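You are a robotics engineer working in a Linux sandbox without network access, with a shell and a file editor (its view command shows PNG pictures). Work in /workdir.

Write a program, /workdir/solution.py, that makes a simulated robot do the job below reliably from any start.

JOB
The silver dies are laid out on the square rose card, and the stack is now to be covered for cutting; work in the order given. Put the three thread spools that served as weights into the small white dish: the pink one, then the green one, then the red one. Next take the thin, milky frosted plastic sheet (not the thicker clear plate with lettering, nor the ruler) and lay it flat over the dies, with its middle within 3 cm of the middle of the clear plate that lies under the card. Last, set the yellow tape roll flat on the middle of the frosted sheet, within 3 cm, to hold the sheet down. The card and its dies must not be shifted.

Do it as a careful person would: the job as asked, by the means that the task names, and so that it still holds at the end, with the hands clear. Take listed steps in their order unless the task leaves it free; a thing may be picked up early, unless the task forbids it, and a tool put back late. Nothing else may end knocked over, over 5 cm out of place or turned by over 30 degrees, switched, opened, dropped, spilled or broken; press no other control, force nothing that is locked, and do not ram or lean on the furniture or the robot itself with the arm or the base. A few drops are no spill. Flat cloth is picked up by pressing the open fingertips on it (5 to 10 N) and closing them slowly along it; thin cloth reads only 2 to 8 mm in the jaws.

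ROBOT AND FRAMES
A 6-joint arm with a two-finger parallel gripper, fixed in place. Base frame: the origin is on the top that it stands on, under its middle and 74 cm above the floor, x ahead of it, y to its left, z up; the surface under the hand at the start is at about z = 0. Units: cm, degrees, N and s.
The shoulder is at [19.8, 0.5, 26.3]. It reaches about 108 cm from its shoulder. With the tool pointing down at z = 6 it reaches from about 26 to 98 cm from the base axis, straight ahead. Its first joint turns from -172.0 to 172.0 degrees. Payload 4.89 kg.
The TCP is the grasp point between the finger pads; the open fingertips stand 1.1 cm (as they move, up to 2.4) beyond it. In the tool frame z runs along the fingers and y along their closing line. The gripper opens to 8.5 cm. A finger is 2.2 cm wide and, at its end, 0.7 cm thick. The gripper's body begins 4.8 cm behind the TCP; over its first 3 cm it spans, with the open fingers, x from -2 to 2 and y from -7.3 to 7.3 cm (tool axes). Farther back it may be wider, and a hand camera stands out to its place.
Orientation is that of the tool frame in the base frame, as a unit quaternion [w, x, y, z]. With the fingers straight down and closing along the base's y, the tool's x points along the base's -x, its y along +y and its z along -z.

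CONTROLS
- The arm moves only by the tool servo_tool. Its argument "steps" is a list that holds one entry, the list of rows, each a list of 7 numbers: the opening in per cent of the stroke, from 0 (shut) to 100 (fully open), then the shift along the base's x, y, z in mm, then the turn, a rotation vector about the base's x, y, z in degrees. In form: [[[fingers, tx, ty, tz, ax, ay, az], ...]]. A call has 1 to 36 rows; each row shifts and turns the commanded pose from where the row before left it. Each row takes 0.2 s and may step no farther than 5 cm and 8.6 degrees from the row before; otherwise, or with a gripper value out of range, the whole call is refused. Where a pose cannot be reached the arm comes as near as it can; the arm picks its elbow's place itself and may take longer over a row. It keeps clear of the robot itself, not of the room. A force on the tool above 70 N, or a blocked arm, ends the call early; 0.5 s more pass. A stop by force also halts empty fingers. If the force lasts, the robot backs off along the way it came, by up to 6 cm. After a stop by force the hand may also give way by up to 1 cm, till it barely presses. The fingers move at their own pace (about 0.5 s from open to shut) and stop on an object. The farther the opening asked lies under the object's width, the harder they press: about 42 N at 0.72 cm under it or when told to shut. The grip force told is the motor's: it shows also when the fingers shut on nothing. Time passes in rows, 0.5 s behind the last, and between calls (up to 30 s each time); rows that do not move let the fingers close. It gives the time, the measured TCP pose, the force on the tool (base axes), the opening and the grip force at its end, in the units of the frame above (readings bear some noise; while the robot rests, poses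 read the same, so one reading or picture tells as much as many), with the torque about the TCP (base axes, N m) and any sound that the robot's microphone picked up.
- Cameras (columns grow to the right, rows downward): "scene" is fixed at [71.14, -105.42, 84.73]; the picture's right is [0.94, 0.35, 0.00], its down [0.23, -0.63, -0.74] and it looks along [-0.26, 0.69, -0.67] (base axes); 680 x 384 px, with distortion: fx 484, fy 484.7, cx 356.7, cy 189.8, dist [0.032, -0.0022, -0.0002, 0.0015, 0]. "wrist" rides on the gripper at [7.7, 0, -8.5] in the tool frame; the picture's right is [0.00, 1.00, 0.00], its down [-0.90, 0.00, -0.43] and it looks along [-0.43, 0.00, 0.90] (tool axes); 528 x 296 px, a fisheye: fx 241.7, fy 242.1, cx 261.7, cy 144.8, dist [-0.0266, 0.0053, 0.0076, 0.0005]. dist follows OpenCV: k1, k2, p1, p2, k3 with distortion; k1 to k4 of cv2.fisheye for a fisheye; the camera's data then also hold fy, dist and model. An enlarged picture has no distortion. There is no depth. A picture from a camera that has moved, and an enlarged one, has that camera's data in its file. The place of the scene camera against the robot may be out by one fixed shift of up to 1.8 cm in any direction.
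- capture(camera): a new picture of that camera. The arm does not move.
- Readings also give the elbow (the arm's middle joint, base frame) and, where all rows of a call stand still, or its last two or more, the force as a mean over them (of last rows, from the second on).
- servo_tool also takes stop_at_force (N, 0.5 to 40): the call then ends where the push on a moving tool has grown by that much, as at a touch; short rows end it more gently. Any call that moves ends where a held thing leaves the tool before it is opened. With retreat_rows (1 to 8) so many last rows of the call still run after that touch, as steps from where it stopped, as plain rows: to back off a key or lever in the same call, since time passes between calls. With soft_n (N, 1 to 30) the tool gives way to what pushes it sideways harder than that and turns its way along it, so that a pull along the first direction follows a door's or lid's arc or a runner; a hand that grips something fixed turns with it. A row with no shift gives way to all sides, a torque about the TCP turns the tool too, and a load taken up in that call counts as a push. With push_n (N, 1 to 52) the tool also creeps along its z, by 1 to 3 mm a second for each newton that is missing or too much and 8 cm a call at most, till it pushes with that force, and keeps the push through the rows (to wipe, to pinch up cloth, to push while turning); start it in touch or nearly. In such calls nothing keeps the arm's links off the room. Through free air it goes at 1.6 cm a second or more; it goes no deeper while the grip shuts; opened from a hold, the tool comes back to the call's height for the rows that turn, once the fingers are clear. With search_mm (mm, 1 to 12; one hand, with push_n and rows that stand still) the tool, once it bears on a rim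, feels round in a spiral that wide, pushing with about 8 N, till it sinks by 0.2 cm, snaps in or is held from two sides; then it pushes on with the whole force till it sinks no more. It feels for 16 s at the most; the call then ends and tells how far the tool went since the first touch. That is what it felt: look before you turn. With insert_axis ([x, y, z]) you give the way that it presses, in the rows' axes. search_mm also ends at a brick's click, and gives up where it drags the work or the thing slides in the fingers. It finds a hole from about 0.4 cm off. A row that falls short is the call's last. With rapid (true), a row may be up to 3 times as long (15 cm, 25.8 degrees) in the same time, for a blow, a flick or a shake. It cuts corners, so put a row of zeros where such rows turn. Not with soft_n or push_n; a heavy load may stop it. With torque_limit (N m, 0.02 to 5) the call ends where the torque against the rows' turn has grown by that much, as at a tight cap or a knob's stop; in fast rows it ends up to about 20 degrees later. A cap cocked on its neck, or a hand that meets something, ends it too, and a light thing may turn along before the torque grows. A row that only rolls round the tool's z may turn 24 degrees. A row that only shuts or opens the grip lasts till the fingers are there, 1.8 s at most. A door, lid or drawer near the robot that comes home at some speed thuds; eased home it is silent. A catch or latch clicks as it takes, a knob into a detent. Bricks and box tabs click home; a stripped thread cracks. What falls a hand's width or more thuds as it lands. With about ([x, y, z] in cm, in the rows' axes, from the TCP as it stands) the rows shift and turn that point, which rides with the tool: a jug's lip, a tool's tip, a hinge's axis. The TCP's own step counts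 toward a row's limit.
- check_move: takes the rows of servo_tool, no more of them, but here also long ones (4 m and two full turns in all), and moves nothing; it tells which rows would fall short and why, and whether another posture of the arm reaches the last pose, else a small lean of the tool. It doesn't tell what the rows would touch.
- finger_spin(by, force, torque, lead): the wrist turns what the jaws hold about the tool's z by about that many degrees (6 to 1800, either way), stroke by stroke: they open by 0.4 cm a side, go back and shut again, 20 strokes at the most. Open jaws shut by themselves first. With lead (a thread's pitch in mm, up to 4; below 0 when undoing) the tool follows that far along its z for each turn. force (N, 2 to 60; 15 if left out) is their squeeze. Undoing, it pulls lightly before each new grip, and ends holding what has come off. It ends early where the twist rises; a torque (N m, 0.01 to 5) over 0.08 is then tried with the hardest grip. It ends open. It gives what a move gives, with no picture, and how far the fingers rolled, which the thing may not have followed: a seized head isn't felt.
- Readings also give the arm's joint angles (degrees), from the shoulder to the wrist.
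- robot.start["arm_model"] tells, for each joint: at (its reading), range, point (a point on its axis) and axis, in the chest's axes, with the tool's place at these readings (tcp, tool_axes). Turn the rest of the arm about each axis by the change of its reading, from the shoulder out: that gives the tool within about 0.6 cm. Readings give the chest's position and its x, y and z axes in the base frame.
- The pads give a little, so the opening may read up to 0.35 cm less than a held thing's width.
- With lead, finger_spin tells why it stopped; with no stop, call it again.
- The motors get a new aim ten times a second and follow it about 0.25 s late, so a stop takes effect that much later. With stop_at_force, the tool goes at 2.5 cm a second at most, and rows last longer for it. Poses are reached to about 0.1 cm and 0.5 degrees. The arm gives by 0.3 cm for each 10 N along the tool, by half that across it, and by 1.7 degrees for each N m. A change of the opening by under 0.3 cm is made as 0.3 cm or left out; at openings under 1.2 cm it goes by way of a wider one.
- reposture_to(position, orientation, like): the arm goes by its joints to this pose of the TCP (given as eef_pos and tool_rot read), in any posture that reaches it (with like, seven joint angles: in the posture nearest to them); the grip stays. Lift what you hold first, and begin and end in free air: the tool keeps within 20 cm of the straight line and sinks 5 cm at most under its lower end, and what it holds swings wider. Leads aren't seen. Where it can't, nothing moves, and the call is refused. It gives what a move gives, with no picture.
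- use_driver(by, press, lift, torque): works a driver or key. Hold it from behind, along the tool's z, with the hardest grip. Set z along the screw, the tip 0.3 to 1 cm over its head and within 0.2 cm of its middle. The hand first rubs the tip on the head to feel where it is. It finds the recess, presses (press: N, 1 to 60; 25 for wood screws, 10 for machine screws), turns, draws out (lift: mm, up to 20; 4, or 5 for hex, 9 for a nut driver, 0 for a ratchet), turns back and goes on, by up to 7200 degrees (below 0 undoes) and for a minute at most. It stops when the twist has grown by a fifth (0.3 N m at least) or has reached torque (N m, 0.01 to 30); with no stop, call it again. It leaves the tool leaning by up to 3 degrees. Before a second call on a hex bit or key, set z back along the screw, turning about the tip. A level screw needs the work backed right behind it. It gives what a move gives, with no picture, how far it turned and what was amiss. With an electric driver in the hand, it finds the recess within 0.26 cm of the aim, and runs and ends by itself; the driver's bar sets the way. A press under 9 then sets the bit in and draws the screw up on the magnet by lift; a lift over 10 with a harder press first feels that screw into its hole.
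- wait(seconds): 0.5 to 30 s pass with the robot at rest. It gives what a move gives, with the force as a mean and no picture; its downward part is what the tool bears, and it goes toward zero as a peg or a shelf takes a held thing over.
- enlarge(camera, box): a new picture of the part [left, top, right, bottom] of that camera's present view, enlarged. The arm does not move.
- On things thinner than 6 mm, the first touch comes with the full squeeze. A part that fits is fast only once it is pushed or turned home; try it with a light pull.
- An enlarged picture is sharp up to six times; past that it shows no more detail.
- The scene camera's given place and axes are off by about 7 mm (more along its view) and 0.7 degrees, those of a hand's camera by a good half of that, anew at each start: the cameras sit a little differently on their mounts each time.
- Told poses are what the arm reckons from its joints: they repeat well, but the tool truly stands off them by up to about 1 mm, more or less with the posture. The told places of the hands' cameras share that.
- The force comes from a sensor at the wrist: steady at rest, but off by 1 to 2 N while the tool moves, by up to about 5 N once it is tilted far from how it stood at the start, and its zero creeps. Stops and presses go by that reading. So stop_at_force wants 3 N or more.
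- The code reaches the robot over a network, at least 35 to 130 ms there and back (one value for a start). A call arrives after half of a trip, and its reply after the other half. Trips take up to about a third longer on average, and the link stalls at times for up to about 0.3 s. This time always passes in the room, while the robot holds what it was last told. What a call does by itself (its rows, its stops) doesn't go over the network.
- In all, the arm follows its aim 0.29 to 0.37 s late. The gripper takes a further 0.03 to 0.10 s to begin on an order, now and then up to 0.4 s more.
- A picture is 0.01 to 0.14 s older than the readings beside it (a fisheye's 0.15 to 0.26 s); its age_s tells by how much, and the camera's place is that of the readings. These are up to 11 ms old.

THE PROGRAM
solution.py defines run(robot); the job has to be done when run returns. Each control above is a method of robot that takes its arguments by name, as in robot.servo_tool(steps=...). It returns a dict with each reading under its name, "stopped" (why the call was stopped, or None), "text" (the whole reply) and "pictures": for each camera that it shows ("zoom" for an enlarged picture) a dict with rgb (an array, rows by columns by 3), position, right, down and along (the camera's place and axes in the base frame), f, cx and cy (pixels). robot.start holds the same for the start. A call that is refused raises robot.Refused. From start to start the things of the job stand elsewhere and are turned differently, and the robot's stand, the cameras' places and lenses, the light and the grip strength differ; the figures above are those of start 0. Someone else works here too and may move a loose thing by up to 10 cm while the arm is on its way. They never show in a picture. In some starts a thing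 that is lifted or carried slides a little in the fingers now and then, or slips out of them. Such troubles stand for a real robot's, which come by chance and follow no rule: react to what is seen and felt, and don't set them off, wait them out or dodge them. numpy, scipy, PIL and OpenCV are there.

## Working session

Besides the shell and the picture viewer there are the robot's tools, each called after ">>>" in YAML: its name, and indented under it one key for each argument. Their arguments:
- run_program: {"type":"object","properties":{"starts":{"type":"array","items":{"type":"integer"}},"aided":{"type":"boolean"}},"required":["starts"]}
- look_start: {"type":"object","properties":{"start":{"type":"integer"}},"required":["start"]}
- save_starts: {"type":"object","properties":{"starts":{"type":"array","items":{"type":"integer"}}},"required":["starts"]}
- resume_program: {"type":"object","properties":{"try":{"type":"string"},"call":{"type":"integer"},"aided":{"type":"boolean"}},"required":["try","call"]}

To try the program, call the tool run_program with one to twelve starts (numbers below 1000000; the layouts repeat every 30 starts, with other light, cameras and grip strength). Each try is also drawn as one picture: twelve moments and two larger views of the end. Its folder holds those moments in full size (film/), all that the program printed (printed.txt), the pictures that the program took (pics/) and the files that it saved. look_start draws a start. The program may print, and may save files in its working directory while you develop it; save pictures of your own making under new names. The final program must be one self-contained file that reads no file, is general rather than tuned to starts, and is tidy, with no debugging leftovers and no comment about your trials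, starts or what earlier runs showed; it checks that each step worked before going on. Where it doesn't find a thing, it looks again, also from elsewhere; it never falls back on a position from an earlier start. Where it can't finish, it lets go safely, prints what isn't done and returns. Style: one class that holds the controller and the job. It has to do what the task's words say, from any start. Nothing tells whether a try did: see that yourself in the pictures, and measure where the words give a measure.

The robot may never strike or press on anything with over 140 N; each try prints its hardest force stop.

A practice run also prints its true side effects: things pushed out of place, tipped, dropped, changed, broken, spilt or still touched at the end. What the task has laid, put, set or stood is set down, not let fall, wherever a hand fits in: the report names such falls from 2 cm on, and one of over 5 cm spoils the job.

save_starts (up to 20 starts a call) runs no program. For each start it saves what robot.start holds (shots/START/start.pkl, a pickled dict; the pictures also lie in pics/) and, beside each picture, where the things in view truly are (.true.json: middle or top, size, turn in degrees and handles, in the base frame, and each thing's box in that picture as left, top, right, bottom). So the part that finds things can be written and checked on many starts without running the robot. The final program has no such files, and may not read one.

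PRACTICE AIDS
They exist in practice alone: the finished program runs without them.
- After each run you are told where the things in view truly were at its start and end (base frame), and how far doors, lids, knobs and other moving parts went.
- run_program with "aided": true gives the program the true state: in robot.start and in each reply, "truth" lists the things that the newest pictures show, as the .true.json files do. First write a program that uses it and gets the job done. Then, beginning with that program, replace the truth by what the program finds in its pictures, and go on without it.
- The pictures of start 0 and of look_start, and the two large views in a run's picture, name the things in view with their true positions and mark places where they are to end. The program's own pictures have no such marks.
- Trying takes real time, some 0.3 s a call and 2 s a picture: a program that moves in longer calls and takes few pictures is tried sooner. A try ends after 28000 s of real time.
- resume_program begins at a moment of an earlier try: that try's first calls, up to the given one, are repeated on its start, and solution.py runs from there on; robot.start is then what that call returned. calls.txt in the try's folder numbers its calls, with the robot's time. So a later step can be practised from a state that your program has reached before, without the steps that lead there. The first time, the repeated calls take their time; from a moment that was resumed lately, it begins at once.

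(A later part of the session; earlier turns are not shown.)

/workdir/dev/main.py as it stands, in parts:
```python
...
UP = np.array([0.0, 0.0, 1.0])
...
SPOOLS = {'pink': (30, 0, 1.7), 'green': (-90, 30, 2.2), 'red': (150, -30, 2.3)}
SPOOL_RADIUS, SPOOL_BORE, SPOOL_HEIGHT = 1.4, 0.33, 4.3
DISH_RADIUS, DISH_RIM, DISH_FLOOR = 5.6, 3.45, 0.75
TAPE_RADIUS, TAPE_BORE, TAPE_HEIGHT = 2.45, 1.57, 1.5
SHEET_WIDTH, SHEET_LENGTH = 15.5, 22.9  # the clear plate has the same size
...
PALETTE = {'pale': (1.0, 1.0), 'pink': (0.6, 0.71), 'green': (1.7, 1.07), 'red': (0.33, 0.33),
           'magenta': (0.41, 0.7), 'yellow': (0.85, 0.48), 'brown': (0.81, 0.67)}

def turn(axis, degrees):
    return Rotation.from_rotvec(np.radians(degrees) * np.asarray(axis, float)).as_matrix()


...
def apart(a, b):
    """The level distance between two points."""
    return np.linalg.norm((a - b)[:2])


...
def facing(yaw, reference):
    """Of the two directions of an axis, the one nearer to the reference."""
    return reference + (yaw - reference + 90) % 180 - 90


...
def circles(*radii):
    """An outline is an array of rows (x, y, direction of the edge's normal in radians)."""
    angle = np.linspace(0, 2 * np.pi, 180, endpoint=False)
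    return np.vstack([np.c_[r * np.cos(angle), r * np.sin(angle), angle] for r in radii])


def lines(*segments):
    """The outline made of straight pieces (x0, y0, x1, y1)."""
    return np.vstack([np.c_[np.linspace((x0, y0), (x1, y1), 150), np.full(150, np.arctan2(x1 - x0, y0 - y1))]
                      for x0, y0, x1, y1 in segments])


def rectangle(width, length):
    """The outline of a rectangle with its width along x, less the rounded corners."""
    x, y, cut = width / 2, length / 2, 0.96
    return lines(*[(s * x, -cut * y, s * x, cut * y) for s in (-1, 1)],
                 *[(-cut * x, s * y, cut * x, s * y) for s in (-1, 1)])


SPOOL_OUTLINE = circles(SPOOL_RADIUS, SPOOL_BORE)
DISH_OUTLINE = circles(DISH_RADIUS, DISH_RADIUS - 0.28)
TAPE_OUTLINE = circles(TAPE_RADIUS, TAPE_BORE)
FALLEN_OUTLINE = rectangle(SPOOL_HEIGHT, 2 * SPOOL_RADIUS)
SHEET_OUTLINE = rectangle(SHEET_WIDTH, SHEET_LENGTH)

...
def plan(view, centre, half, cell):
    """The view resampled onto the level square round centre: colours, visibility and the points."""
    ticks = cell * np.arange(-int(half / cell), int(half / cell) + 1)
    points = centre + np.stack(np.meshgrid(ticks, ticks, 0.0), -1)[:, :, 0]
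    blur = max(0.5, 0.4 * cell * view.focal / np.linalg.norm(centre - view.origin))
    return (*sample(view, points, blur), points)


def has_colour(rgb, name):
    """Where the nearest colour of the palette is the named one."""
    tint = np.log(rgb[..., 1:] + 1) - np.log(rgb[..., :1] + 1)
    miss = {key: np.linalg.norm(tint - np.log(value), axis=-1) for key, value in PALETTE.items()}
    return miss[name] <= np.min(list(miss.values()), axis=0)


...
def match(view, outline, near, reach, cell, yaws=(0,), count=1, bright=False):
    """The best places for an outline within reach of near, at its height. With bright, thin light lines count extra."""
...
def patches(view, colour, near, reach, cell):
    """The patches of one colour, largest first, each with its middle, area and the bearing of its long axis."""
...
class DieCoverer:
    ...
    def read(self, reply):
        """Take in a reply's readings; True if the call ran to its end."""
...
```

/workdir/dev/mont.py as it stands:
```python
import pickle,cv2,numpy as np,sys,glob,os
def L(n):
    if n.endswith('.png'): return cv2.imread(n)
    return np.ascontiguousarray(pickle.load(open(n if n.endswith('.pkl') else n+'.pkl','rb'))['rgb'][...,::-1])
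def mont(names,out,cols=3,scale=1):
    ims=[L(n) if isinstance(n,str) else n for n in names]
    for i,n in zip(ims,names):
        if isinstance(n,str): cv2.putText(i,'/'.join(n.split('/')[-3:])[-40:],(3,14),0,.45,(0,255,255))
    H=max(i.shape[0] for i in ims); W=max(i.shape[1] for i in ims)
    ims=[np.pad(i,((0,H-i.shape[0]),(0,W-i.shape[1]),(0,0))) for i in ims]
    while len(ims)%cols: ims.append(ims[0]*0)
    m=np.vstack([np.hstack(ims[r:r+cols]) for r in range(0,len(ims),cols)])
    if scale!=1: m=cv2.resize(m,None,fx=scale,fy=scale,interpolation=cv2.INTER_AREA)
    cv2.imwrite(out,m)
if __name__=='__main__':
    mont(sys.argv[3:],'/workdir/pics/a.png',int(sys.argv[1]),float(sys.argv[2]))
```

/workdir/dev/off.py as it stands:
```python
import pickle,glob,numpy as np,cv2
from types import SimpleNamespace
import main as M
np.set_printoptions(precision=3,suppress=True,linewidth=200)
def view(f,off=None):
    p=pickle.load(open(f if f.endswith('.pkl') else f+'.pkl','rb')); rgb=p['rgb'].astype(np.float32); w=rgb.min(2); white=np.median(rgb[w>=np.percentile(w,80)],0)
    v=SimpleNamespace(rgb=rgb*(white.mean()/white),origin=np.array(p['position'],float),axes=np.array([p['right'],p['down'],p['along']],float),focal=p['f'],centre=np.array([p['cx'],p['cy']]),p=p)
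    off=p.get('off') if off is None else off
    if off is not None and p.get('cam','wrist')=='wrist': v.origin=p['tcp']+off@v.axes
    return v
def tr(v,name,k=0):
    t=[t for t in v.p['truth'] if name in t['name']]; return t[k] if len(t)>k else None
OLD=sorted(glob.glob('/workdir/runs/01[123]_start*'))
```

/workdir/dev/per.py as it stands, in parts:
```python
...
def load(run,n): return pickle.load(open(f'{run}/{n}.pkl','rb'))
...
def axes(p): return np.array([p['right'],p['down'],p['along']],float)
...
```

```bash
cd /workdir/dev && sed -n 278,530p main.py | cat -n | sed 's/^ *\([0-9]*\)\t/\1 /' | awk '{ $1=$1+277; print }' FS=' ' OFS=' ' | head -0; awk 'NR>=278 && NR<=530 {printf "%d %s\n", NR, $0}' main.py
```

```text
278 
279     def heading_to(self, point):
280         return bearing(point - self.pivot)
281 
282     def in_range(self, point):
283         return 45 < apart(point, self.pivot) < 115 and abs(self.heading_to(point)) < 92
284 
285     def tool_pose(self, joints):
286         """Forward kinematics."""
287         position = self.chest + self.model['tcp']
288         rotation = np.array(self.model['tool_axes'], float).T
289         for angle, zero, point, axis in reversed(list(zip(joints, *(self.model[key] for key in ('at', 'point', 'axis'))))):
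290             swing = turn(axis, angle - zero)
291             position = self.chest + point + swing @ (position - self.chest - point)
292             rotation = swing @ rotation
293         return position, rotation
294 
295     def joints_for(self, position, rotation, posture):
296         """Joint angles for a pose in the named posture, or None if it isn't within easy reach."""
297         def miss(angles):
298             joints[real] = angles
299             reached, turned = self.tool_pose(joints)
300             return np.r_[reached - position, 20 * (turned - rotation).ravel()]
301 
302         joints = np.array(POSTURES[posture], float)
303         joints[0] += self.heading_to(position)
304         real = np.linalg.norm(self.model['axis'], axis=1) > 0
305         low, high = (np.array(self.model['range']) + [4, -4]).T
306         low[3] += 6  # a stretched elbow is slow and soft
307         limits = low[real], high[real]
308         fit = least_squares(miss, np.clip(joints[real], *limits), bounds=limits, max_nfev=40)
309         return joints if np.linalg.norm(miss(fit.x)) < 0.2 else None
310 
311     def swing(self, position, rotation, posture):
312         """Go by the joints, through free air, to a pose in the named posture. A wide arc is taken in parts."""
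313         goal = self.joints_for(position, rotation, posture)
314         if goal is None:
315             raise RuntimeError('the arm does not reach far enough')
316         way = np.linspace(self.joints, goal, int(abs(goal[0] - self.joints[0]) / 50) + 2)[1:-1]
317         for place, turned, joints in [(*self.tool_pose(joints), joints) for joints in way] + [(position, rotation, goal)]:
318             x, y, z, w = Rotation.from_matrix(turned).as_quat().tolist()
319             self.read(self.robot.reposture_to(position=place.tolist(), orientation=[w, x, y, z], like=joints.tolist()))
320 
321     def least_tilt(self, pose_at, posture, tilts):
322         """The first of the tilts at which the arm reaches pose_at(tilt)."""
323         return next((tilt for tilt in tilts if self.joints_for(*pose_at(tilt), posture) is not None), tilts[-1])
324 
325     # ---------------------------------------------------------------- seeing
326 
327     def picture(self, camera='wrist'):
328         """A new white-balanced view without distortion."""
329         height, width = self.robot.start['pictures'][camera]['rgb'].shape[:2]
330         box = WRIST_BOX if camera == 'wrist' else [0, 0, width, height]
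331         shot = self.robot.enlarge(camera=camera, box=box)['pictures']['zoom']
332         rgb = shot['rgb'].astype(np.float32)
333         whiteness = rgb.min(2)
334         white = np.median(rgb[whiteness >= np.percentile(whiteness, 80)], axis=0)
335         view = SimpleNamespace(rgb=rgb * (white.mean() / white), origin=np.array(shot['position'], float),
336                                axes=np.array([shot['right'], shot['down'], shot['along']], float),
337                                focal=shot['f'], centre=np.array([shot['cx'], shot['cy']]))
338         if camera == 'wrist':
339             if self.camera_offset is None:
340                 self.camera_offset = self.measure_camera(view)
341             if self.camera_offset is not None:
342                 view.origin = self.position + self.camera_offset @ view.axes
343         return view
344 
345     def measure_camera(self, view):
346         """The hand camera's true offset from the TCP, in its own axes, from where it sees the open fingertips."""
347         if self.gap < STROKE - 0.2:
348             return None
349         frame = self.rotation[:, [1, 2, 0]]
350         local = SimpleNamespace(**{**vars(view), 'origin': (view.origin - self.position) @ frame, 'axes': view.axes @ frame})
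351         tips = []
352         for side in (-1, 1):
353             end = (0, 0, side * 0.7, 0)
354             outline = lines(*[(side * x, -1.6, side * x, 0) for x in (0, 0.2, 0.7)], end, end)
355             tips += match(local, outline, FINGERTIP_SEEN + [side * self.gap / 2, 0, 0], 1.6, 0.025)
356         if len(tips) < 2 or min(tip.score for tip in tips) < 0.45 or abs(tips[0].at[1] - tips[1].at[1]) > 0.3:
357             return None
358         scale = self.gap / apart(tips[0].at, tips[1].at)
359         return local.axes @ (FINGERTIP_SEEN + scale * (local.origin - (tips[0].at + tips[1].at) / 2))
360 
361     def look(self, target, ahead, aside=0):
362         """Bring the hand over a place and take a view of it, the more slanted the farther ahead it lies."""
363         def pose_at(tilt):
364             rotation = fingers_down(self.heading_to(target) + aside, tilt)
365             return at_height(target, 0) - rotation @ [-ahead, 0, 27], rotation
366 
367         self.rise(16)
368         if self.asked_gap < STROKE and not self.holding:
369             self.set_gap(STROKE)
370         with suppress(RuntimeError, self.robot.Refused):  # out of reach: look from where the hand is
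371             self.swing(*pose_at(self.least_tilt(pose_at, 'down', range(0, 50, 10))), 'down')
372         return self.picture()
373 
374     def floor_at(self, point):
375         """The height of what a thing stands on at this place."""
376         plate, dish = self.seen.get('plate'), self.seen.get('dish')
377         if plate and (np.abs((point - plate.at) @ turn(UP, plate.yaw))[:2] < [SHEET_WIDTH / 2, SHEET_LENGTH / 2]).all():
378             return STACK_HEIGHT
379         return DISH_FLOOR if dish and apart(point, dish.at) < DISH_RADIUS else 0.0
380 
381     def standing(self, view, outline, height, near, reach, cell, **options):
382         """Matches of an outline that lies at a height over the floor, wherever that is."""
383         found = find(view, outline, at_height(near, self.floor_at(near) + height), reach, cell, **options)
384         for hit in found:
385             ray = hit.at - view.origin
386             hit.at = hit.at + ray * (self.floor_at(hit.at) + height - hit.at[2]) / ray[2]
387         return found
388 
389     def spool_tops(self, view, near, reach):
390         found = self.standing(view, SPOOL_OUTLINE, SPOOL_HEIGHT, near, reach, 0.08, count=4)
391         return [top for top in found if top.score > 0.5]
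392 
393     def fallen_spools(self, view, colour, near, reach):
394         """Spools of this colour that lie on their side, with the bearing of their axis."""
395         threads = patches(view, colour, at_height(near, self.floor_at(near) + SPOOL_RADIUS), reach, 0.08)
396         found = [hit for thread in threads if 4 < thread.area < 14
397                  for hit in self.standing(view, FALLEN_OUTLINE, SPOOL_RADIUS, thread.at, 1, 0.1, turns=True)]
398         return [spool for spool in found if spool.score > 0.45]
399 
400     def sightings(self, name, view, near, reach):
401         """Where a view shows the named thing within reach of near, best first."""
402         if name in SPOOLS:
403             def thread(top):
404                 side = bearing(view.origin - top)
405                 return [top + 1.2 * towards(side + a) - depth * UP for a in (-30, 0, 30) for depth in (1.8, 2.3, 2.8, 3.3)]
406             upright = [top for top in self.spool_tops(view, near, reach) if colour_share(view, thread(top.at), name) > 0.5]
407             return upright or self.fallen_spools(view, name, near, reach)
408         if name == 'dish':
409             found = find(view, DISH_OUTLINE, at_height(near, DISH_RIM), reach, 0.15, count=3)
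410             return [d for d in found if d.score > 0.33 and colour_share(view, ring_points(d.at, DISH_RADIUS - 0.3), 'pale') > 0.5]
411         if name == 'tape':
412             found = self.standing(view, TAPE_OUTLINE, TAPE_HEIGHT, near, reach, 0.12, count=3)
413             return [t for t in found if t.score > 0.4 and colour_share(view, ring_points(t.at, 2.0), 'yellow') > 0.5]
414         if name == 'plate':
415             found = find(view, SHEET_OUTLINE, at_height(near, PLATE_HEIGHT), reach, 0.2, turns=True, count=2, bright=True)
416             return [p for p in found if p.score > 0.38 and self.spool_tops(view, p.at, SHEET_LENGTH / 2)]
417         # The sheet's rim is a light line over dark things and a faint step on the bare table. Its haze tells it from
418         # the clear plates.
419         plate = self.seen['plate']
420         light, faint = (self.standing(view, SHEET_OUTLINE, 0.05, near, reach, 0.2, turns=True, count=2, bright=b) for b in (True, False))
421         found = [s for s in light if s.score > (0.55 if apart(s.at, plate.at) < 12 else 0.38)]
422         found += [s for s in faint if s.score > 0.52 and is_pale(view, s.at)]
423         return [s for s in found if haze(view, s) > (haze(plate.view, plate) + 0.025 if apart(s.at, plate.at) < 2 else 0)]
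424 
425     def spot(self, name, near, reach, view=None):
426         """The named thing as seen from where the hand is, or None."""
427         found = self.sightings(name, view or self.picture(), near, reach)
428         if found:
429             self.seen[name] = found[0]
430         return found[0] if found else None
431 
432     def still_there(self, outline, place, score):
433         """Whether the hand's camera, from close by, sees an outline where it was."""
434         return any(hit.score > score and apart(hit.at, place) < 0.7 for hit in find(self.picture(), outline, place, 1, 0.12))
435 
436     def hints(self, name):
437         """Rough places where the scene camera shows something like the named thing."""
438         view, reach = self.picture('scene'), 65
439         middle = view.origin - view.axes[2] * view.origin[2] / view.axes[2, 2]
440         if name == 'plate':
441             found = patches(view, 'magenta', middle, reach, 0.5)[:1]
442         elif name in SPOOLS:
443             found = [p for p in patches(view, name, middle + 2 * UP, reach, 0.15) if 2 < p.area < 25]
444         elif name == 'sheet':
445             found = match(view, SHEET_OUTLINE, middle, reach, 0.35, range(0, 180, 3), 30)
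446             found = [s for s in found if is_pale(view, s.at) and haze(view, s) > -0.005]
447         else:
448             outline, height = (DISH_OUTLINE, DISH_RIM) if name == 'dish' else (TAPE_OUTLINE, TAPE_HEIGHT)
449             found = match(view, outline, middle + height * UP, reach, 0.22, count=8)
450         return [hint.at for hint in found if self.in_range(hint.at)][:4]
451 
452     def places_to_look(self, name):
453         """Where the thing was last, then where the scene camera hints, then all over the arm's reach."""
454         last = self.seen.get(name) or (self.seen['plate'] if name in SPOOLS else None)
455         if last:
456             yield last.at, 0
457         yield from ((hint, 0) for hint in self.hints(name))
458         if last:
459             yield last.at, 40
460         sweep = [self.pivot + radius * towards(angle) for radius in (54, 74, 94) for angle in np.arange(-85, 45, 1200 / radius)]
461         yield from ((place, 0) for place in sorted(sweep, key=lambda p: apart(p, last.at if last else self.position)))
462 
463     def locate(self, name):
464         """Search until the thing is seen near the middle of a view."""
465         ahead = 2 if name in ('plate', 'sheet') else 8
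466         for place, aside in self.places_to_look(name):
467             if not self.in_range(place):
468                 continue
469             view = self.look(place, ahead, aside)
470             found = self.spot(name, place, 16, view)
471             if found and apart(found.at, place) > 8:
472                 view = self.look(found.at, ahead)
473                 found = self.spot(name, found.at, 4, view)
474             if found:
475                 found.view = view
476                 return found
477         raise RuntimeError(f'the {name}{" spool" * (name in SPOOLS)} is not to be found')
478 
479     # ---------------------------------------------------------------- the spools
480 
481     def right_spool(self, spool):
482         """Pick up a spool that has fallen over and stand it on the table between the plate and the dish."""
483         rotation = fingers_down(facing(spool.yaw, self.heading_to(spool.at)), 25)
484         self.set_gap(5.5)
485         self.swing(spool.at + 12 * UP, rotation, 'down')
486         self.move(spool.at - 1.6 * rotation[:, 2] + 6 * UP, rotation)
487         self.move(spool.at - 1.6 * rotation[:, 2], rotation, step=1, stop_at_force=4)
488         self.set_gap(1.5)
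489         self.rise(14)
490         if self.holding:
491             spool.at = at_height((self.seen['plate'].at + self.seen['dish'].at) / 2, SPOOL_HEIGHT / 2)
492             rotation = fingers_rolled(self.heading_to(spool.at), 65)
493             self.swing(spool.at + 14 * UP, rotation, 'rolled')
494             self.move(spool.at - 1.6 * rotation[:, 2] + 2 * UP, rotation, step=1, stop_at_force=4)
495             self.move(self.position - 2.6 * UP, step=0.1, stop_at_force=3)
496             self.set_gap(5)
497 
498     def take_spool(self, colour, tilt):
499         """Lift a standing spool by its upper end, centred so that the die under it isn't dragged."""
500         spool = self.locate(colour)
501         if spool.at[2] < SPOOL_HEIGHT - 1:
502             self.right_spool(spool)
503             return False
504         self.move(spool.at + 7 * UP, fingers_down(self.heading_to(spool.at), tilt), gap=4.7)
505         spool = self.spot(colour, spool.at, 3)
506         if not spool or spool.at[2] < SPOOL_HEIGHT - 1:
507             return False
508         self.move(spool.at + 6 * UP)
509         if not self.move(spool.at, step=1, stop_at_force=4):
510             return False
511         tops = self.spool_tops(self.picture(), spool.at, 0.8)
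512         if not tops:
513             return False
514         if apart(tops[0].at, self.position) > 0.03:
515             self.move(tops[0].at)
516         self.set_gap(1.7)
517         self.rise(STACK_HEIGHT + 2 * SPOOL_HEIGHT + 2)
518         return self.holding
519 
520     def stand_spool(self, colour, tilt):
521         """Stand the held spool in the dish. Three just fit on its floor, so later ones come in from the side."""
522         side, twist, entry = SPOOLS[colour]
523         rotation, out = fingers_down(self.slot_heading + twist, tilt), towards(self.slot_heading + side)
524         rest = DISH_FLOOR + SPOOL_HEIGHT
525         for attempt in range(6):
526             self.move(at_height(self.seen['dish'].at, 12), rotation, step=2.5)
527             self.seen[colour].at = self.position
528             if not self.holding:
529                 return
530             dish = self.spot('dish', self.seen['dish'].at, 5)
```

```bash
cd /workdir/runs && for s in 35 36 40; do echo == $s; grep -n -E "SPOOLS|see (green|red|pink)|PIC|INJ" 021_start$s/log.txt | cut -c1-210 | sed -n 1,75p; done | head -150
```

```text
== 35
1:1 locate/places_to_look/hints/picture PIC scene
2:      SPOOLS [([62.7, -48.3, 2.8], 0), ([69.1, -50.7, 2.8], 0), ([66.3, -41.0, 2.8], 0)]
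4:3 locate/look/picture PIC wrist
8:4 clear_spools/locate/places_to_look/hints/picture PIC scene
10:6 clear_spools/locate/look/picture PIC wrist
14:8 clear_spools/take_spool/locate/look/picture PIC wrist
16:   see pink [(array([ 62.58, -48.45,   5.  ]), 0.0, 0.93)]
18:10 clear_spools/take_spool/spot/picture PIC wrist
20:   see pink [(array([ 62.65, -48.31,   5.  ]), 0.0, 0.87)]
23:13 _run_code/clear_spools/take_spool/picture PIC wrist
28:      SPOOLS [([62.8, -48.3, 9.1], 0), ([69.1, -50.7, 2.8], 0), ([66.3, -41.0, 2.8], 0)]
30:      SPOOLS [([64.0, -5.6, 9.5], 1), ([69.1, -50.7, 2.8], 0), ([66.3, -41.0, 2.8], 0)]
31:18 clear_spools/stand_spool/spot/picture PIC wrist
35:      SPOOLS [([65.6, -4.8, 8.6], 1), ([69.1, -50.7, 2.8], 0), ([66.3, -41.0, 2.8], 0)]
37:      SPOOLS [([65.6, -4.9, 3.7], 1), ([69.1, -50.7, 2.8], 0), ([66.3, -41.0, 2.8], 0)]
38:21 clear_spools/stand_spool/still_there/picture PIC wrist
41:      SPOOLS [([65.5, -4.9, 3.0], 1), ([69.1, -50.7, 2.8], 0), ([66.3, -41.0, 2.8], 0)]
43:      SPOOLS [([65.6, -4.9, 2.9], 1), ([69.1, -50.7, 2.8], 0), ([66.3, -41.0, 2.8], 0)]
45:      SPOOLS [([65.5, -4.8, 2.9], 0), ([69.1, -50.7, 2.8], 0), ([66.3, -41.0, 2.8], 0)]
49:28 clear_spools/spools_in_dish/locate/look/picture PIC wrist
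54:30 clear_spools/take_spool/locate/look/picture PIC wrist
56:   see green [(array([ 68.99, -50.91,   5.  ]), 0.0, 0.94)]
58:32 clear_spools/take_spool/spot/picture PIC wrist
60:   see green [(array([ 69.05, -50.77,   5.  ]), 0.0, 0.91)]
63:35 _run_code/clear_spools/take_spool/picture PIC wrist
68:      SPOOLS [([65.5, -4.8, 2.9], 0), ([69.2, -50.7, 2.8], 0), ([66.3, -41.0, 2.8], 0)]
70:      SPOOLS [([65.5, -4.8, 2.9], 0), ([69.2, -50.7, 9.1], 0), ([66.3, -41.0, 2.8], 0)]
71:   INJ [66.1, -24.64, 11.74] 2.76 None
72:   INJ [65.98, -24.61, 9.2] 2.76 None
73:   INJ [65.99, -24.62, 9.2] 6.0 None
74:   INJ [65.99, -24.56, 12.32] 6.0 None
76:      SPOOLS [([65.5, -4.8, 2.9], 0), ([67.2, -24.8, 1.4], 90), ([66.3, -41.0, 2.8], 0)]
80:43 clear_spools/spools_in_dish/locate/look/picture PIC wrist
85:45 clear_spools/take_spool/locate/look/picture PIC wrist
88:   see green []
89:46 clear_spools/take_spool/locate/places_to_look/hints/picture PIC scene
91:48 clear_spools/take_spool/locate/look/picture PIC wrist
94:   see green []
96:50 clear_spools/take_spool/locate/look/picture PIC wrist
100:   see green [(array([ 67.9 , -25.03,   1.4 ]), 176.5, 0.48)]
106:      SPOOLS [([65.5, -4.8, 2.9], 0), ([67.2, -24.9, 1.4], 90), ([66.3, -41.0, 2.8], 0)]
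108:      SPOOLS [([65.5, -4.8, 2.9], 0), ([67.1, -24.9, 12.6], 91), ([66.3, -41.0, 2.8], 0)]
110:      SPOOLS [([65.5, -4.8, 2.9], 0), ([65.9, -27.6, 16.3], 178), ([66.3, -41.0, 2.8], 0)]
112:      SPOOLS [([65.5, -4.8, 2.9], 0), ([64.5, -27.2, 6.8], 178), ([66.3, -41.0, 2.8], 0)]
115:      SPOOLS [([65.5, -4.8, 2.9], 0), ([65.0, -26.7, 2.2], 180), ([66.3, -41.0, 2.8], 0)]
119:64 clear_spools/take_spool/locate/look/picture PIC wrist
122:   see green []
123:65 clear_spools/take_spool/locate/places_to_look/hints/picture PIC scene
125:67 clear_spools/take_spool/locate/look/picture PIC wrist
129:   see green []
131:69 clear_spools/take_spool/locate/look/picture PIC wrist
134:   see green []
136:71 clear_spools/take_spool/locate/look/picture PIC wrist
138:   see green []
140:73 clear_spools/take_spool/locate/look/picture PIC wrist
144:   see green []
146:75 clear_spools/take_spool/locate/look/picture PIC wrist
148:   see green []
150:77 clear_spools/take_spool/locate/look/picture PIC wrist
153:   see green []
155:79 clear_spools/take_spool/locate/look/picture PIC wrist
157:   see green []
159:81 clear_spools/take_spool/locate/look/picture PIC wrist
161:   see green []
163:83 clear_spools/take_spool/locate/look/picture PIC wrist
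165:   see green []
167:85 clear_spools/take_spool/locate/look/picture PIC wrist
169:   see green []
171:87 clear_spools/take_spool/locate/look/picture PIC wrist
173:   see green []
175:89 clear_spools/take_spool/locate/look/picture PIC wrist
177:   see green []
180:92 clear_spools/take_spool/locate/look/picture PIC wrist
182:   see green []
184:94 clear_spools/take_spool/locate/look/picture PIC wrist
== 36
1:1 locate/places_to_look/hints/picture PIC scene
2:      SPOOLS [([62.7, -48.3, 2.8], 0), ([69.1, -50.7, 2.8], 0), ([66.3, -41.0, 2.8], 0)]
4:3 locate/look/picture PIC wrist
8:4 clear_spools/locate/places_to_look/hints/picture PIC scene
10:6 clear_spools/locate/look/picture PIC wrist
14:8 clear_spools/take_spool/locate/look/picture PIC wrist
16:   see pink [(array([ 62.59, -48.51,   5.  ]), 0.0, 0.87)]
18:10 clear_spools/take_spool/spot/picture PIC wrist
20:   see pink [(array([ 62.62, -48.29,   5.  ]), 0.0, 0.83)]
23:13 _run_code/clear_spools/take_spool/picture PIC wrist
27:      SPOOLS [([62.7, -48.3, 2.8], 1), ([69.1, -50.7, 2.8], 0), ([66.3, -41.0, 2.8], 0)]
29:      SPOOLS [([62.7, -48.3, 9.1], 1), ([69.1, -50.7, 2.8], 0), ([66.3, -41.0, 2.8], 0)]
31:      SPOOLS [([75.3, -17.4, 9.8], 1), ([69.1, -50.7, 2.8], 0), ([66.3, -41.0, 2.8], 0)]
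32:17 clear_spools/stand_spool/spot/picture PIC wrist
36:      SPOOLS [([76.9, -17.0, 8.9], 1), ([69.1, -50.7, 2.8], 0), ([66.3, -41.0, 2.8], 0)]
38:      SPOOLS [([76.9, -16.9, 4.1], 1), ([69.1, -50.7, 2.8], 0), ([66.3, -41.0, 2.8], 0)]
39:20 clear_spools/stand_spool/still_there/picture PIC wrist
42:      SPOOLS [([76.8, -16.9, 3.3], 1), ([69.1, -50.7, 2.8], 0), ([66.3, -41.0, 2.8], 0)]
44:      SPOOLS [([76.9, -16.9, 2.9], 1), ([69.1, -50.7, 2.8], 0), ([66.3, -41.0, 2.8], 0)]
46:      SPOOLS [([76.8, -16.9, 2.9], 0), ([69.1, -50.7, 2.8], 0), ([66.3, -41.0, 2.8], 0)]
50:27 clear_spools/spools_in_dish/locate/look/picture PIC wrist
55:29 clear_spools/take_spool/locate/look/picture PIC wrist
57:   see green [(array([ 68.93, -50.95,   5.  ]), 0.0, 0.85)]
59:31 clear_spools/take_spool/spot/picture PIC wrist
61:   see green [(array([ 69.06, -50.75,   5.  ]), 0.0, 0.87)]
64:34 _run_code/clear_spools/take_spool/picture PIC wrist
67:      SPOOLS [([76.8, -16.9, 2.9], 0), ([69.1, -50.8, 2.8], 1), ([66.3, -41.0, 2.8], 0)]
69:      SPOOLS [([76.8, -16.9, 2.9], 0), ([69.1, -50.8, 9.1], 1), ([66.3, -41.0, 2.8], 0)]
71:      SPOOLS [([76.8, -16.9, 2.9], 0), ([75.0, -17.5, 9.7], 0), ([66.3, -41.0, 2.8], 0)]
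72:38 clear_spools/stand_spool/spot/picture PIC wrist
76:      SPOOLS [([76.8, -16.9, 2.9], 0), ([74.7, -19.5, 8.8], 0), ([66.3, -41.0, 2.8], 0)]
78:      SPOOLS [([76.8, -16.9, 2.9], 0), ([74.7, -19.5, 4.0], 0), ([66.3, -41.0, 2.8], 0)]
79:41 clear_spools/stand_spool/still_there/picture PIC wrist
82:      SPOOLS [([76.8, -16.9, 2.9], 0), ([74.8, -18.9, 3.2], 0), ([66.3, -41.0, 2.8], 0)]
84:      SPOOLS [([76.8, -17.0, 2.9], 0), ([74.8, -18.9, 2.9], 0), ([66.3, -41.0, 2.8], 0)]
86:      SPOOLS [([76.8, -17.0, 2.9], 0), ([74.8, -19.0, 2.9], 0), ([66.3, -41.0, 2.8], 0)]
90:48 clear_spools/spools_in_dish/locate/look/picture PIC wrist
95:50 clear_spools/take_spool/locate/look/picture PIC wrist
97:   see red [(array([ 66.23, -41.06,   5.  ]), 0.0, 0.64)]
99:52 clear_spools/take_spool/spot/picture PIC wrist
101:   see red [(array([ 66.24, -41.02,   5.  ]), 0.0, 0.76)]
104:55 _run_code/clear_spools/take_spool/picture PIC wrist
110:      SPOOLS [([76.8, -17.0, 2.9], 0), ([74.8, -19.0, 2.9], 0), ([66.3, -41.0, 9.1], 0)]
111:   INJ [68.64, -34.56, 11.47] 2.75 None
112:   INJ [68.4, -34.52, 8.99] 2.75 None
113:   INJ [68.4, -34.53, 8.98] 5.98 None
114:   INJ [68.38, -34.53, 11.97] 5.98 None
117:      SPOOLS [([76.8, -17.0, 2.9], 0), ([74.8, -19.0, 2.9], 0), ([65.9, -37.1, 1.8], 85)]
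121:63 clear_spools/spools_in_dish/locate/look/picture PIC wrist
126:65 clear_spools/take_spool/locate/look/picture PIC wrist
128:   see red []
129:66 clear_spools/take_spool/locate/places_to_look/hints/picture PIC scene
132:68 clear_spools/take_spool/locate/look/picture PIC wrist
135:   see red []
137:70 clear_spools/take_spool/locate/look/picture PIC wrist
139:   see red []
141:72 clear_spools/take_spool/locate/look/picture PIC wrist
144:   see red []
146:74 clear_spools/take_spool/locate/look/picture PIC wrist
148:   see red []
150:76 clear_spools/take_spool/locate/look/picture PIC wrist
152:   see red []
154:78 clear_spools/take_spool/locate/look/picture PIC wrist
156:   see red []
158:80 clear_spools/take_spool/locate/look/picture PIC wrist
160:   see red []
162:82 clear_spools/take_spool/locate/look/picture PIC wrist
164:   see red []
166:84 clear_spools/take_spool/locate/look/picture PIC wrist
169:   see red []
171:86 clear_spools/take_spool/locate/look/picture PIC wrist
173:   see red []
176:89 clear_spools/take_spool/locate/look/picture PIC wrist
```

```bash
cd /workdir/dev && cat > t_fall.py <<'E'
from off import *
import mont
items=[]
for d in sorted(glob.glob('/workdir/runs/02[01]_start*')):
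    for f in sorted(glob.glob(d+'/p*.pkl')):
        v=view(f)
        if v.p['cam']!='wrist' or not v.p['truth']: continue
        for t in v.p['truth']:
            if 'spool' in t['name'] and 60<t['tilt']<120 and t['centre'][2]<3:
                c=np.array(t['centre'],float); im,ins,pts=M.plan(v,c,4.5,0.04)
                if ins.mean()>0.8: items.append((f,t,im))
print(len(items))
for i,(f,t,im) in enumerate(items): print(i,f[-22:],t['name'],t['centre'],t['yaw'],t['tilt'])
ims=[np.ascontiguousarray(np.clip(im,0,255).astype(np.uint8)[::-1,:,::-1]) for f,t,im in items]
for i,im in enumerate(ims): cv2.putText(im,str(i),(3,14),0,.5,(0,255,255))
mont.mont(ims[:32],'/workdir/pics/a.png',8,0.9)
pickle.dump([(f,t) for f,t,im in items],open('fall.pk','wb'))
E
python3 t_fall.py
```

```text
10
0 s/021_start35/p043.pkl thread spool [67.2, -24.8, 1.4] 87.0 90
1 s/021_start35/p045.pkl thread spool [67.2, -24.8, 1.4] 87.0 90
2 s/021_start35/p048.pkl thread spool [67.2, -24.8, 1.4] 87.0 90
3 s/021_start35/p050.pkl thread spool [67.2, -24.8, 1.4] 87.0 90
4 s/021_start36/p068.pkl thread spool [65.9, -37.1, 1.8] 136.0 85
5 s/021_start36/p070.pkl thread spool [65.9, -37.1, 1.8] 136.0 85
6 s/021_start36/p072.pkl thread spool [65.9, -37.1, 1.8] 136.0 85
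7 s/021_start36/p076.pkl thread spool [65.9, -37.1, 1.8] 136.0 85
8 s/021_start36/p084.pkl thread spool [65.9, -37.1, 1.8] 136.0 85
9 s/021_start36/p086.pkl thread spool [65.9, -37.1, 1.8] 136.0 85
```

View /workdir/pics/a.png

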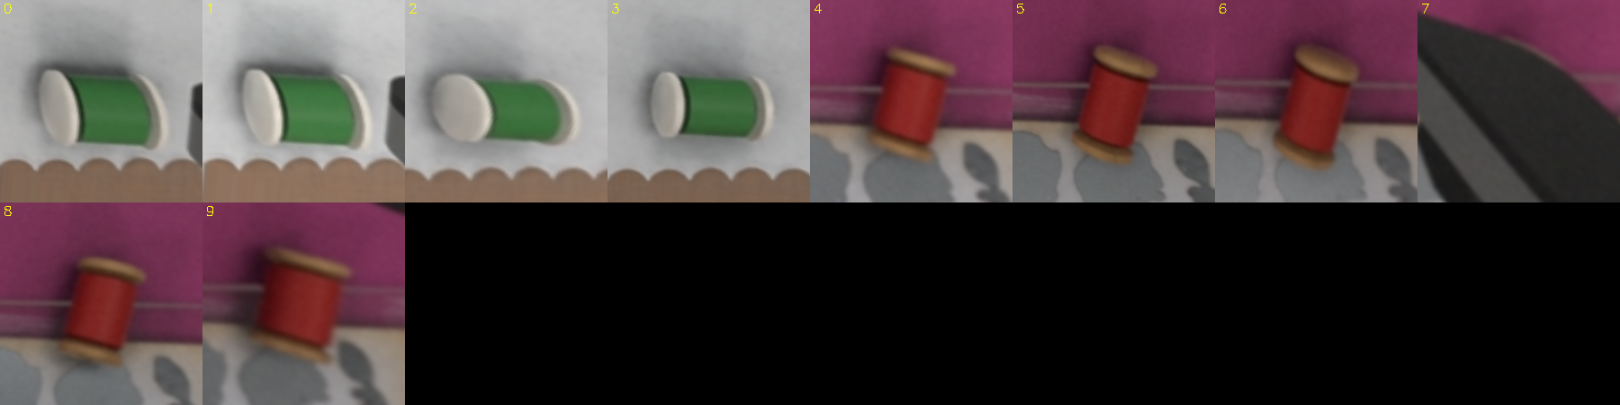

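```bash
cd /workdir/dev && python3 - <<'E'
import re
s=open('main.py').read()
s=s.replace('''SPOOL_OUTLINE = circles(SPOOL_RADIUS, SPOOL_BORE)
''','''def fallen_outline(ray, yaw):
    """The thread's sides and the flanges' arcs of a spool that lies along yaw, as seen along a ray."""
    lean = (ray @ turn(UP, yaw))[:2] / ray[2]
    angle = np.linspace(0, np.pi, 5)[:, None]
    arc = SPOOL_RADIUS * (np.cos(angle) * [0, 1] - np.sin(angle) * lean)
    end, side = THREAD_LENGTH / 2, THREAD_RADIUS * np.hypot(1, lean[1])
    arcs = [np.c_[arc[:-1], arc[1:]] + [x, 0, x, 0] for x in (-SPOOL_HEIGHT / 2, -end, end, SPOOL_HEIGHT / 2)]
    return lines(*np.vstack(arcs), *[(-end, y, end, y) for y in (-side, side) * 6])


SPOOL_OUTLINE = circles(SPOOL_RADIUS, SPOOL_BORE)
''')
s=s.replace("FALLEN_OUTLINE = rectangle(SPOOL_HEIGHT, 2 * SPOOL_RADIUS)\n","")
s=s.replace("SPOOL_RADIUS, SPOOL_BORE, SPOOL_HEIGHT = 1.4, 0.33, 4.3\n","SPOOL_RADIUS, SPOOL_BORE, SPOOL_HEIGHT = 1.4, 0.33, 4.3\nTHREAD_RADIUS, THREAD_LENGTH = 1.22, 3.4\n")
s=s.replace("""'magenta': (0.41, 0.7), 'yellow': (0.85, 0.48), 'brown': (0.81, 0.67)}""","""'magenta': (0.41, 0.7), 'yellow': (0.85, 0.48), 'brown': (0.81, 0.67), 'blue': (1.7, 2.6)}""")
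open('main.py','w').write(s)
E
cat > t_fall2.py <<'E'
from off import *
import sys
L=pickle.load(open('fall.pk','rb'))
for TL in (3.1,3.4,3.6):
  for TR in (1.15,1.25):
    M.THREAD_LENGTH,M.THREAD_RADIUS=TL,TR; out=[]
    for f,t in L:
        v=view(f); c=np.array(t['centre'],float); col='green' if '35' in f else 'red'
        P=[p for p in M.patches(v,col,c,6,0.08) if p.area>4]
        if not P: continue
        p=P[0]
        H=[h for yaw in range(0,180,5) for h in M.match(v,M.fallen_outline(p.at-v.origin,yaw),p.at,1.2,0.08,(yaw,))]
        b=max(H,key=lambda h:h.score); o=max((h for h in H if abs(M.facing(h.yaw,b.yaw)-b.yaw)>40),key=lambda h:h.score)
        out.append(f'{b.yaw}:{b.score:.2f}/{o.score:.2f} e{M.apart(b.at,c):.1f} a{p.area:.0f}')
    print(TL,TR,' | '.join(out))
E
python3 t_fall2.py
```

```text
3.1 1.15 175:0.51/0.41 e0.5 a8 | 175:0.50/0.40 e0.5 a8 | 0:0.65/0.41 e0.5 a7 | 0:0.64/0.32 e0.3 a7 | 75:0.37/0.19 e0.1 a9 | 75:0.40/0.22 e0.2 a8 | 75:0.41/0.19 e0.3 a8 | 75:0.38/0.17 e0.3 a9 | 75:0.33/0.21 e0.2 a11
3.1 1.25 175:0.55/0.47 e0.4 a8 | 175:0.55/0.45 e0.4 a8 | 175:0.69/0.40 e0.5 a7 | 0:0.68/0.37 e0.3 a7 | 75:0.36/0.21 e0.1 a9 | 75:0.40/0.23 e0.1 a8 | 75:0.41/0.22 e0.3 a8 | 75:0.37/0.17 e0.3 a9 | 75:0.32/0.22 e0.3 a11
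3.4 1.15 175:0.51/0.42 e0.5 a8 | 175:0.52/0.41 e0.5 a8 | 0:0.66/0.42 e0.5 a7 | 175:0.62/0.32 e0.3 a7 | 75:0.38/0.20 e0.0 a9 | 75:0.43/0.23 e0.2 a8 | 75:0.44/0.21 e0.2 a8 | 75:0.39/0.17 e0.3 a9 | 75:0.36/0.21 e0.2 a11
3.4 1.25 175:0.55/0.45 e0.5 a8 | 175:0.56/0.44 e0.5 a8 | 175:0.71/0.41 e0.5 a7 | 175:0.67/0.36 e0.3 a7 | 75:0.37/0.21 e0.0 a9 | 75:0.43/0.24 e0.2 a8 | 75:0.45/0.23 e0.2 a8 | 75:0.39/0.17 e0.3 a9 | 75:0.35/0.22 e0.3 a11
3.6 1.15 175:0.52/0.42 e0.5 a8 | 175:0.53/0.42 e0.5 a8 | 175:0.66/0.42 e0.4 a7 | 175:0.62/0.32 e0.3 a7 | 75:0.38/0.20 e0.1 a9 | 75:0.42/0.22 e0.2 a8 | 75:0.44/0.21 e0.3 a8 | 75:0.38/0.17 e0.2 a9 | 75:0.36/0.21 e0.3 a11
3.6 1.25 175:0.56/0.44 e0.5 a8 | 175:0.57/0.44 e0.4 a8 | 175:0.71/0.40 e0.5 a7 | 175:0.67/0.36 e0.3 a7 | 75:0.38/0.21 e0.0 a9 | 75:0.43/0.24 e0.2 a8 | 75:0.46/0.23 e0.3 a8 | 75:0.38/0.18 e0.2 a9 | 75:0.36/0.22 e0.3 a11
```

```bash
cd /workdir/dev && sed -i 's/THREAD_RADIUS, THREAD_LENGTH = 1.22, 3.4/THREAD_RADIUS, THREAD_LENGTH = 1.25, 3.4/' main.py && cat > t_fall3.py <<'E'
from off import *
import sys
from multiprocessing import Pool
def one(f):
    v=view(f); out=[]
    if v.p['cam']!='wrist' or not ('spools_in_dish' in v.p['who'] or 'take_spool/locate' in v.p['who']): return out
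    c=v.origin-v.axes[2]*(v.origin[2]-1.4)/v.axes[2,2]
    T=[t for t in v.p['truth'] or [] if 'spool' in t['name']]
    for col in M.SPOOLS:
        for p in M.patches(v,col,c,20,0.08):
            if not 4<p.area<14: continue
            H=[h for yaw in range(0,180,5) for h in M.match(v,M.fallen_outline(p.at-v.origin,yaw),p.at,1.0,0.08,(yaw,))]
            if not H: continue
            b=max(H,key=lambda h:h.score)
            t=min(T,key=lambda t:M.apart(np.array(t['centre']),p.at))
            out.append((round(float(b.score),2),col,round(p.area),round(M.apart(np.array(t['centre']),p.at),1),t['tilt'],f[-22:],'dish' in v.p['who']))
    return out
fs=sorted(glob.glob('/workdir/runs/01[89]_start*/p*.pkl')+glob.glob('/workdir/runs/021_start*/p*.pkl'))
with Pool(4) as P: R=sorted([o for r in P.map(one,fs) for o in r],reverse=True)
print(len(R))
for r in R[:25]: print(r)
print('not spools'); 
for r in [r for r in R if r[3]>3][:12]: print(r)
E
nproc; time python3 t_fall3.py
```

```text
2
152
(0.7, 'green', 7, np.float64(0.9), 90, 's/021_start35/p048.pkl', False)
(0.65, 'green', 7, np.float64(0.5), 90, 's/021_start35/p050.pkl', False)
(0.45, 'red', 5, np.float64(0.4), 85, 's/021_start36/p070.pkl', False)
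(0.43, 'red', 9, np.float64(0.6), 85, 's/021_start36/p072.pkl', False)
(0.42, 'green', 5, np.float64(0.5), 180, 's/021_start35/p067.pkl', False)
(0.41, 'green', 5, np.float64(0.4), 180, 's/021_start35/p073.pkl', False)
(0.4, 'green', 5, np.float64(0.6), 180, 's/021_start35/p077.pkl', False)
(0.38, 'pink', 9, np.float64(1.0), 42, 's/018_start35/p116.pkl', False)
(0.37, 'red', 7, np.float64(0.7), 0, 's/021_start35/p077.pkl', False)
(0.37, 'pink', 9, np.float64(1.0), 42, 's/018_start35/p100.pkl', False)
(0.37, 'green', 6, np.float64(0.7), 0, 's/021_start30/p028.pkl', False)
(0.36, 'red', 9, np.float64(0.3), 85, 's/021_start36/p084.pkl', False)
(0.36, 'pink', 9, np.float64(1.0), 42, 's/018_start35/p108.pkl', False)
(0.35, 'red', 9, np.float64(0.2), 85, 's/021_start36/p068.pkl', False)
(0.34, 'green', 5, np.float64(0.2), 0, 's/021_start40/p028.pkl', False)
(0.33, 'red', 10, np.float64(0.2), 85, 's/021_start36/p086.pkl', False)
(0.32, 'pink', 8, np.float64(1.4), 42, 's/018_start35/p098.pkl', False)
(0.31, 'pink', 6, np.float64(4.0), 0, 's/021_start30/p028.pkl', False)
(0.31, 'pink', 6, np.float64(0.4), 0, 's/021_start35/p067.pkl', False)
(0.3, 'pink', 6, np.float64(5.4), 0, 's/021_start35/p050.pkl', False)
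(0.3, 'pink', 6, np.float64(0.4), 0, 's/021_start35/p048.pkl', False)
(0.3, 'pink', 4, np.float64(5.8), 0, 's/021_start35/p064.pkl', False)
(0.29, 'pink', 4, np.float64(0.4), 0, 's/021_start35/p073.pkl', False)
(0.28, 'pink', 5, np.float64(31.7), 0, 's/018_start35/p092.pkl', False)
(0.28, 'pink', 4, np.float64(5.1), 85, 's/021_start36/p072.pkl', False)
not spools
(0.31, 'pink', 6, np.float64(4.0), 0, 's/021_start30/p028.pkl', False)
(0.3, 'pink', 6, np.float64(5.4), 0, 's/021_start35/p050.pkl', False)
(0.3, 'pink', 4, np.float64(5.8), 0, 's/021_start35/p064.pkl', False)
(0.28, 'pink', 5, np.float64(31.7), 0, 's/018_start35/p092.pkl', False)
(0.28, 'pink', 4, np.float64(5.1), 85, 's/021_start36/p072.pkl', False)
(0.28, 'pink', 4, np.float64(4.9), 85, 's/021_start36/p068.pkl', False)
(0.25, 'pink', 12, np.float64(5.6), 85, 's/021_start36/p086.pkl', False)
(0.23, 'pink', 4, np.float64(47.3), 0, 's/018_start35/p096.pkl', False)
(0.22, 'pink', 7, np.float64(14.6), 0, 's/021_start35/p077.pkl', False)
(0.22, 'pink', 5, np.float64(5.0), 85, 's/021_start36/p063.pkl', True)
(0.22, 'pink', 4, np.float64(5.2), 85, 's/021_start36/p065.pkl', False)
(0.21, 'pink', 11, np.float64(5.0), 0, 's/021_start30/p028.pkl', False)
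real	0m54.729s
user	1m44.016s
sys	0m3.965s
```

```bash
cd /workdir/dev && cat > t_bare.py <<'E'
from off import *
import mont
ims=[]
for d in sorted(glob.glob('/workdir/runs/02[01]_start*')):
    for f in sorted(glob.glob(d+'/p*.pkl')):
        v=view(f)
        if v.p['cam']!='wrist' or 'cover_dies/locate' not in v.p['who']: continue
        t=tr(v,'sheet') or tr(v,'shim')
        if not t: continue
        c=np.array(t['centre'],float)
        if c[0]<27 or c[0]>58: continue
        im,ins,pts=M.plan(v,c,17,0.1)
        print(f[-22:],t['centre'],t['yaw'],t['tilt'])
        tint=np.log(im[...,1:]+1)-np.log(im[...,:1]+1)
        a=np.clip(im,0,255).astype(np.uint8); b=a.copy(); b[M.has_colour(im,'pale')&ins]=(0,255,0)
        ims+= [np.ascontiguousarray(x[::-1,:,::-1]) for x in (a,b)]
mont.mont(ims[:24],'/workdir/pics/a.png',6,0.7)
E
python3 t_bare.py
```

```text
s/020_start40/p117.pkl [46.7, -48.9, 0.2] 2.0 1
s/020_start40/p126.pkl [38.2, -58.9, 0.2] 55.0 1
s/020_start40/p135.pkl [38.3, -59.0, 0.2] 55.0 1
s/020_start40/p144.pkl [38.4, -59.1, 0.2] 55.0 1
s/020_start40/p153.pkl [38.5, -59.1, 0.2] 55.0 1
s/020_start40/p162.pkl [38.5, -59.2, 0.2] 55.0 1
s/020_start40/p171.pkl [38.6, -59.2, 0.2] 55.0 1
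s/021_start40/p112.pkl [48.2, -48.5, 0.3] -4.0 1
s/021_start40/p121.pkl [45.9, -62.4, 0.3] 7.0 1
```

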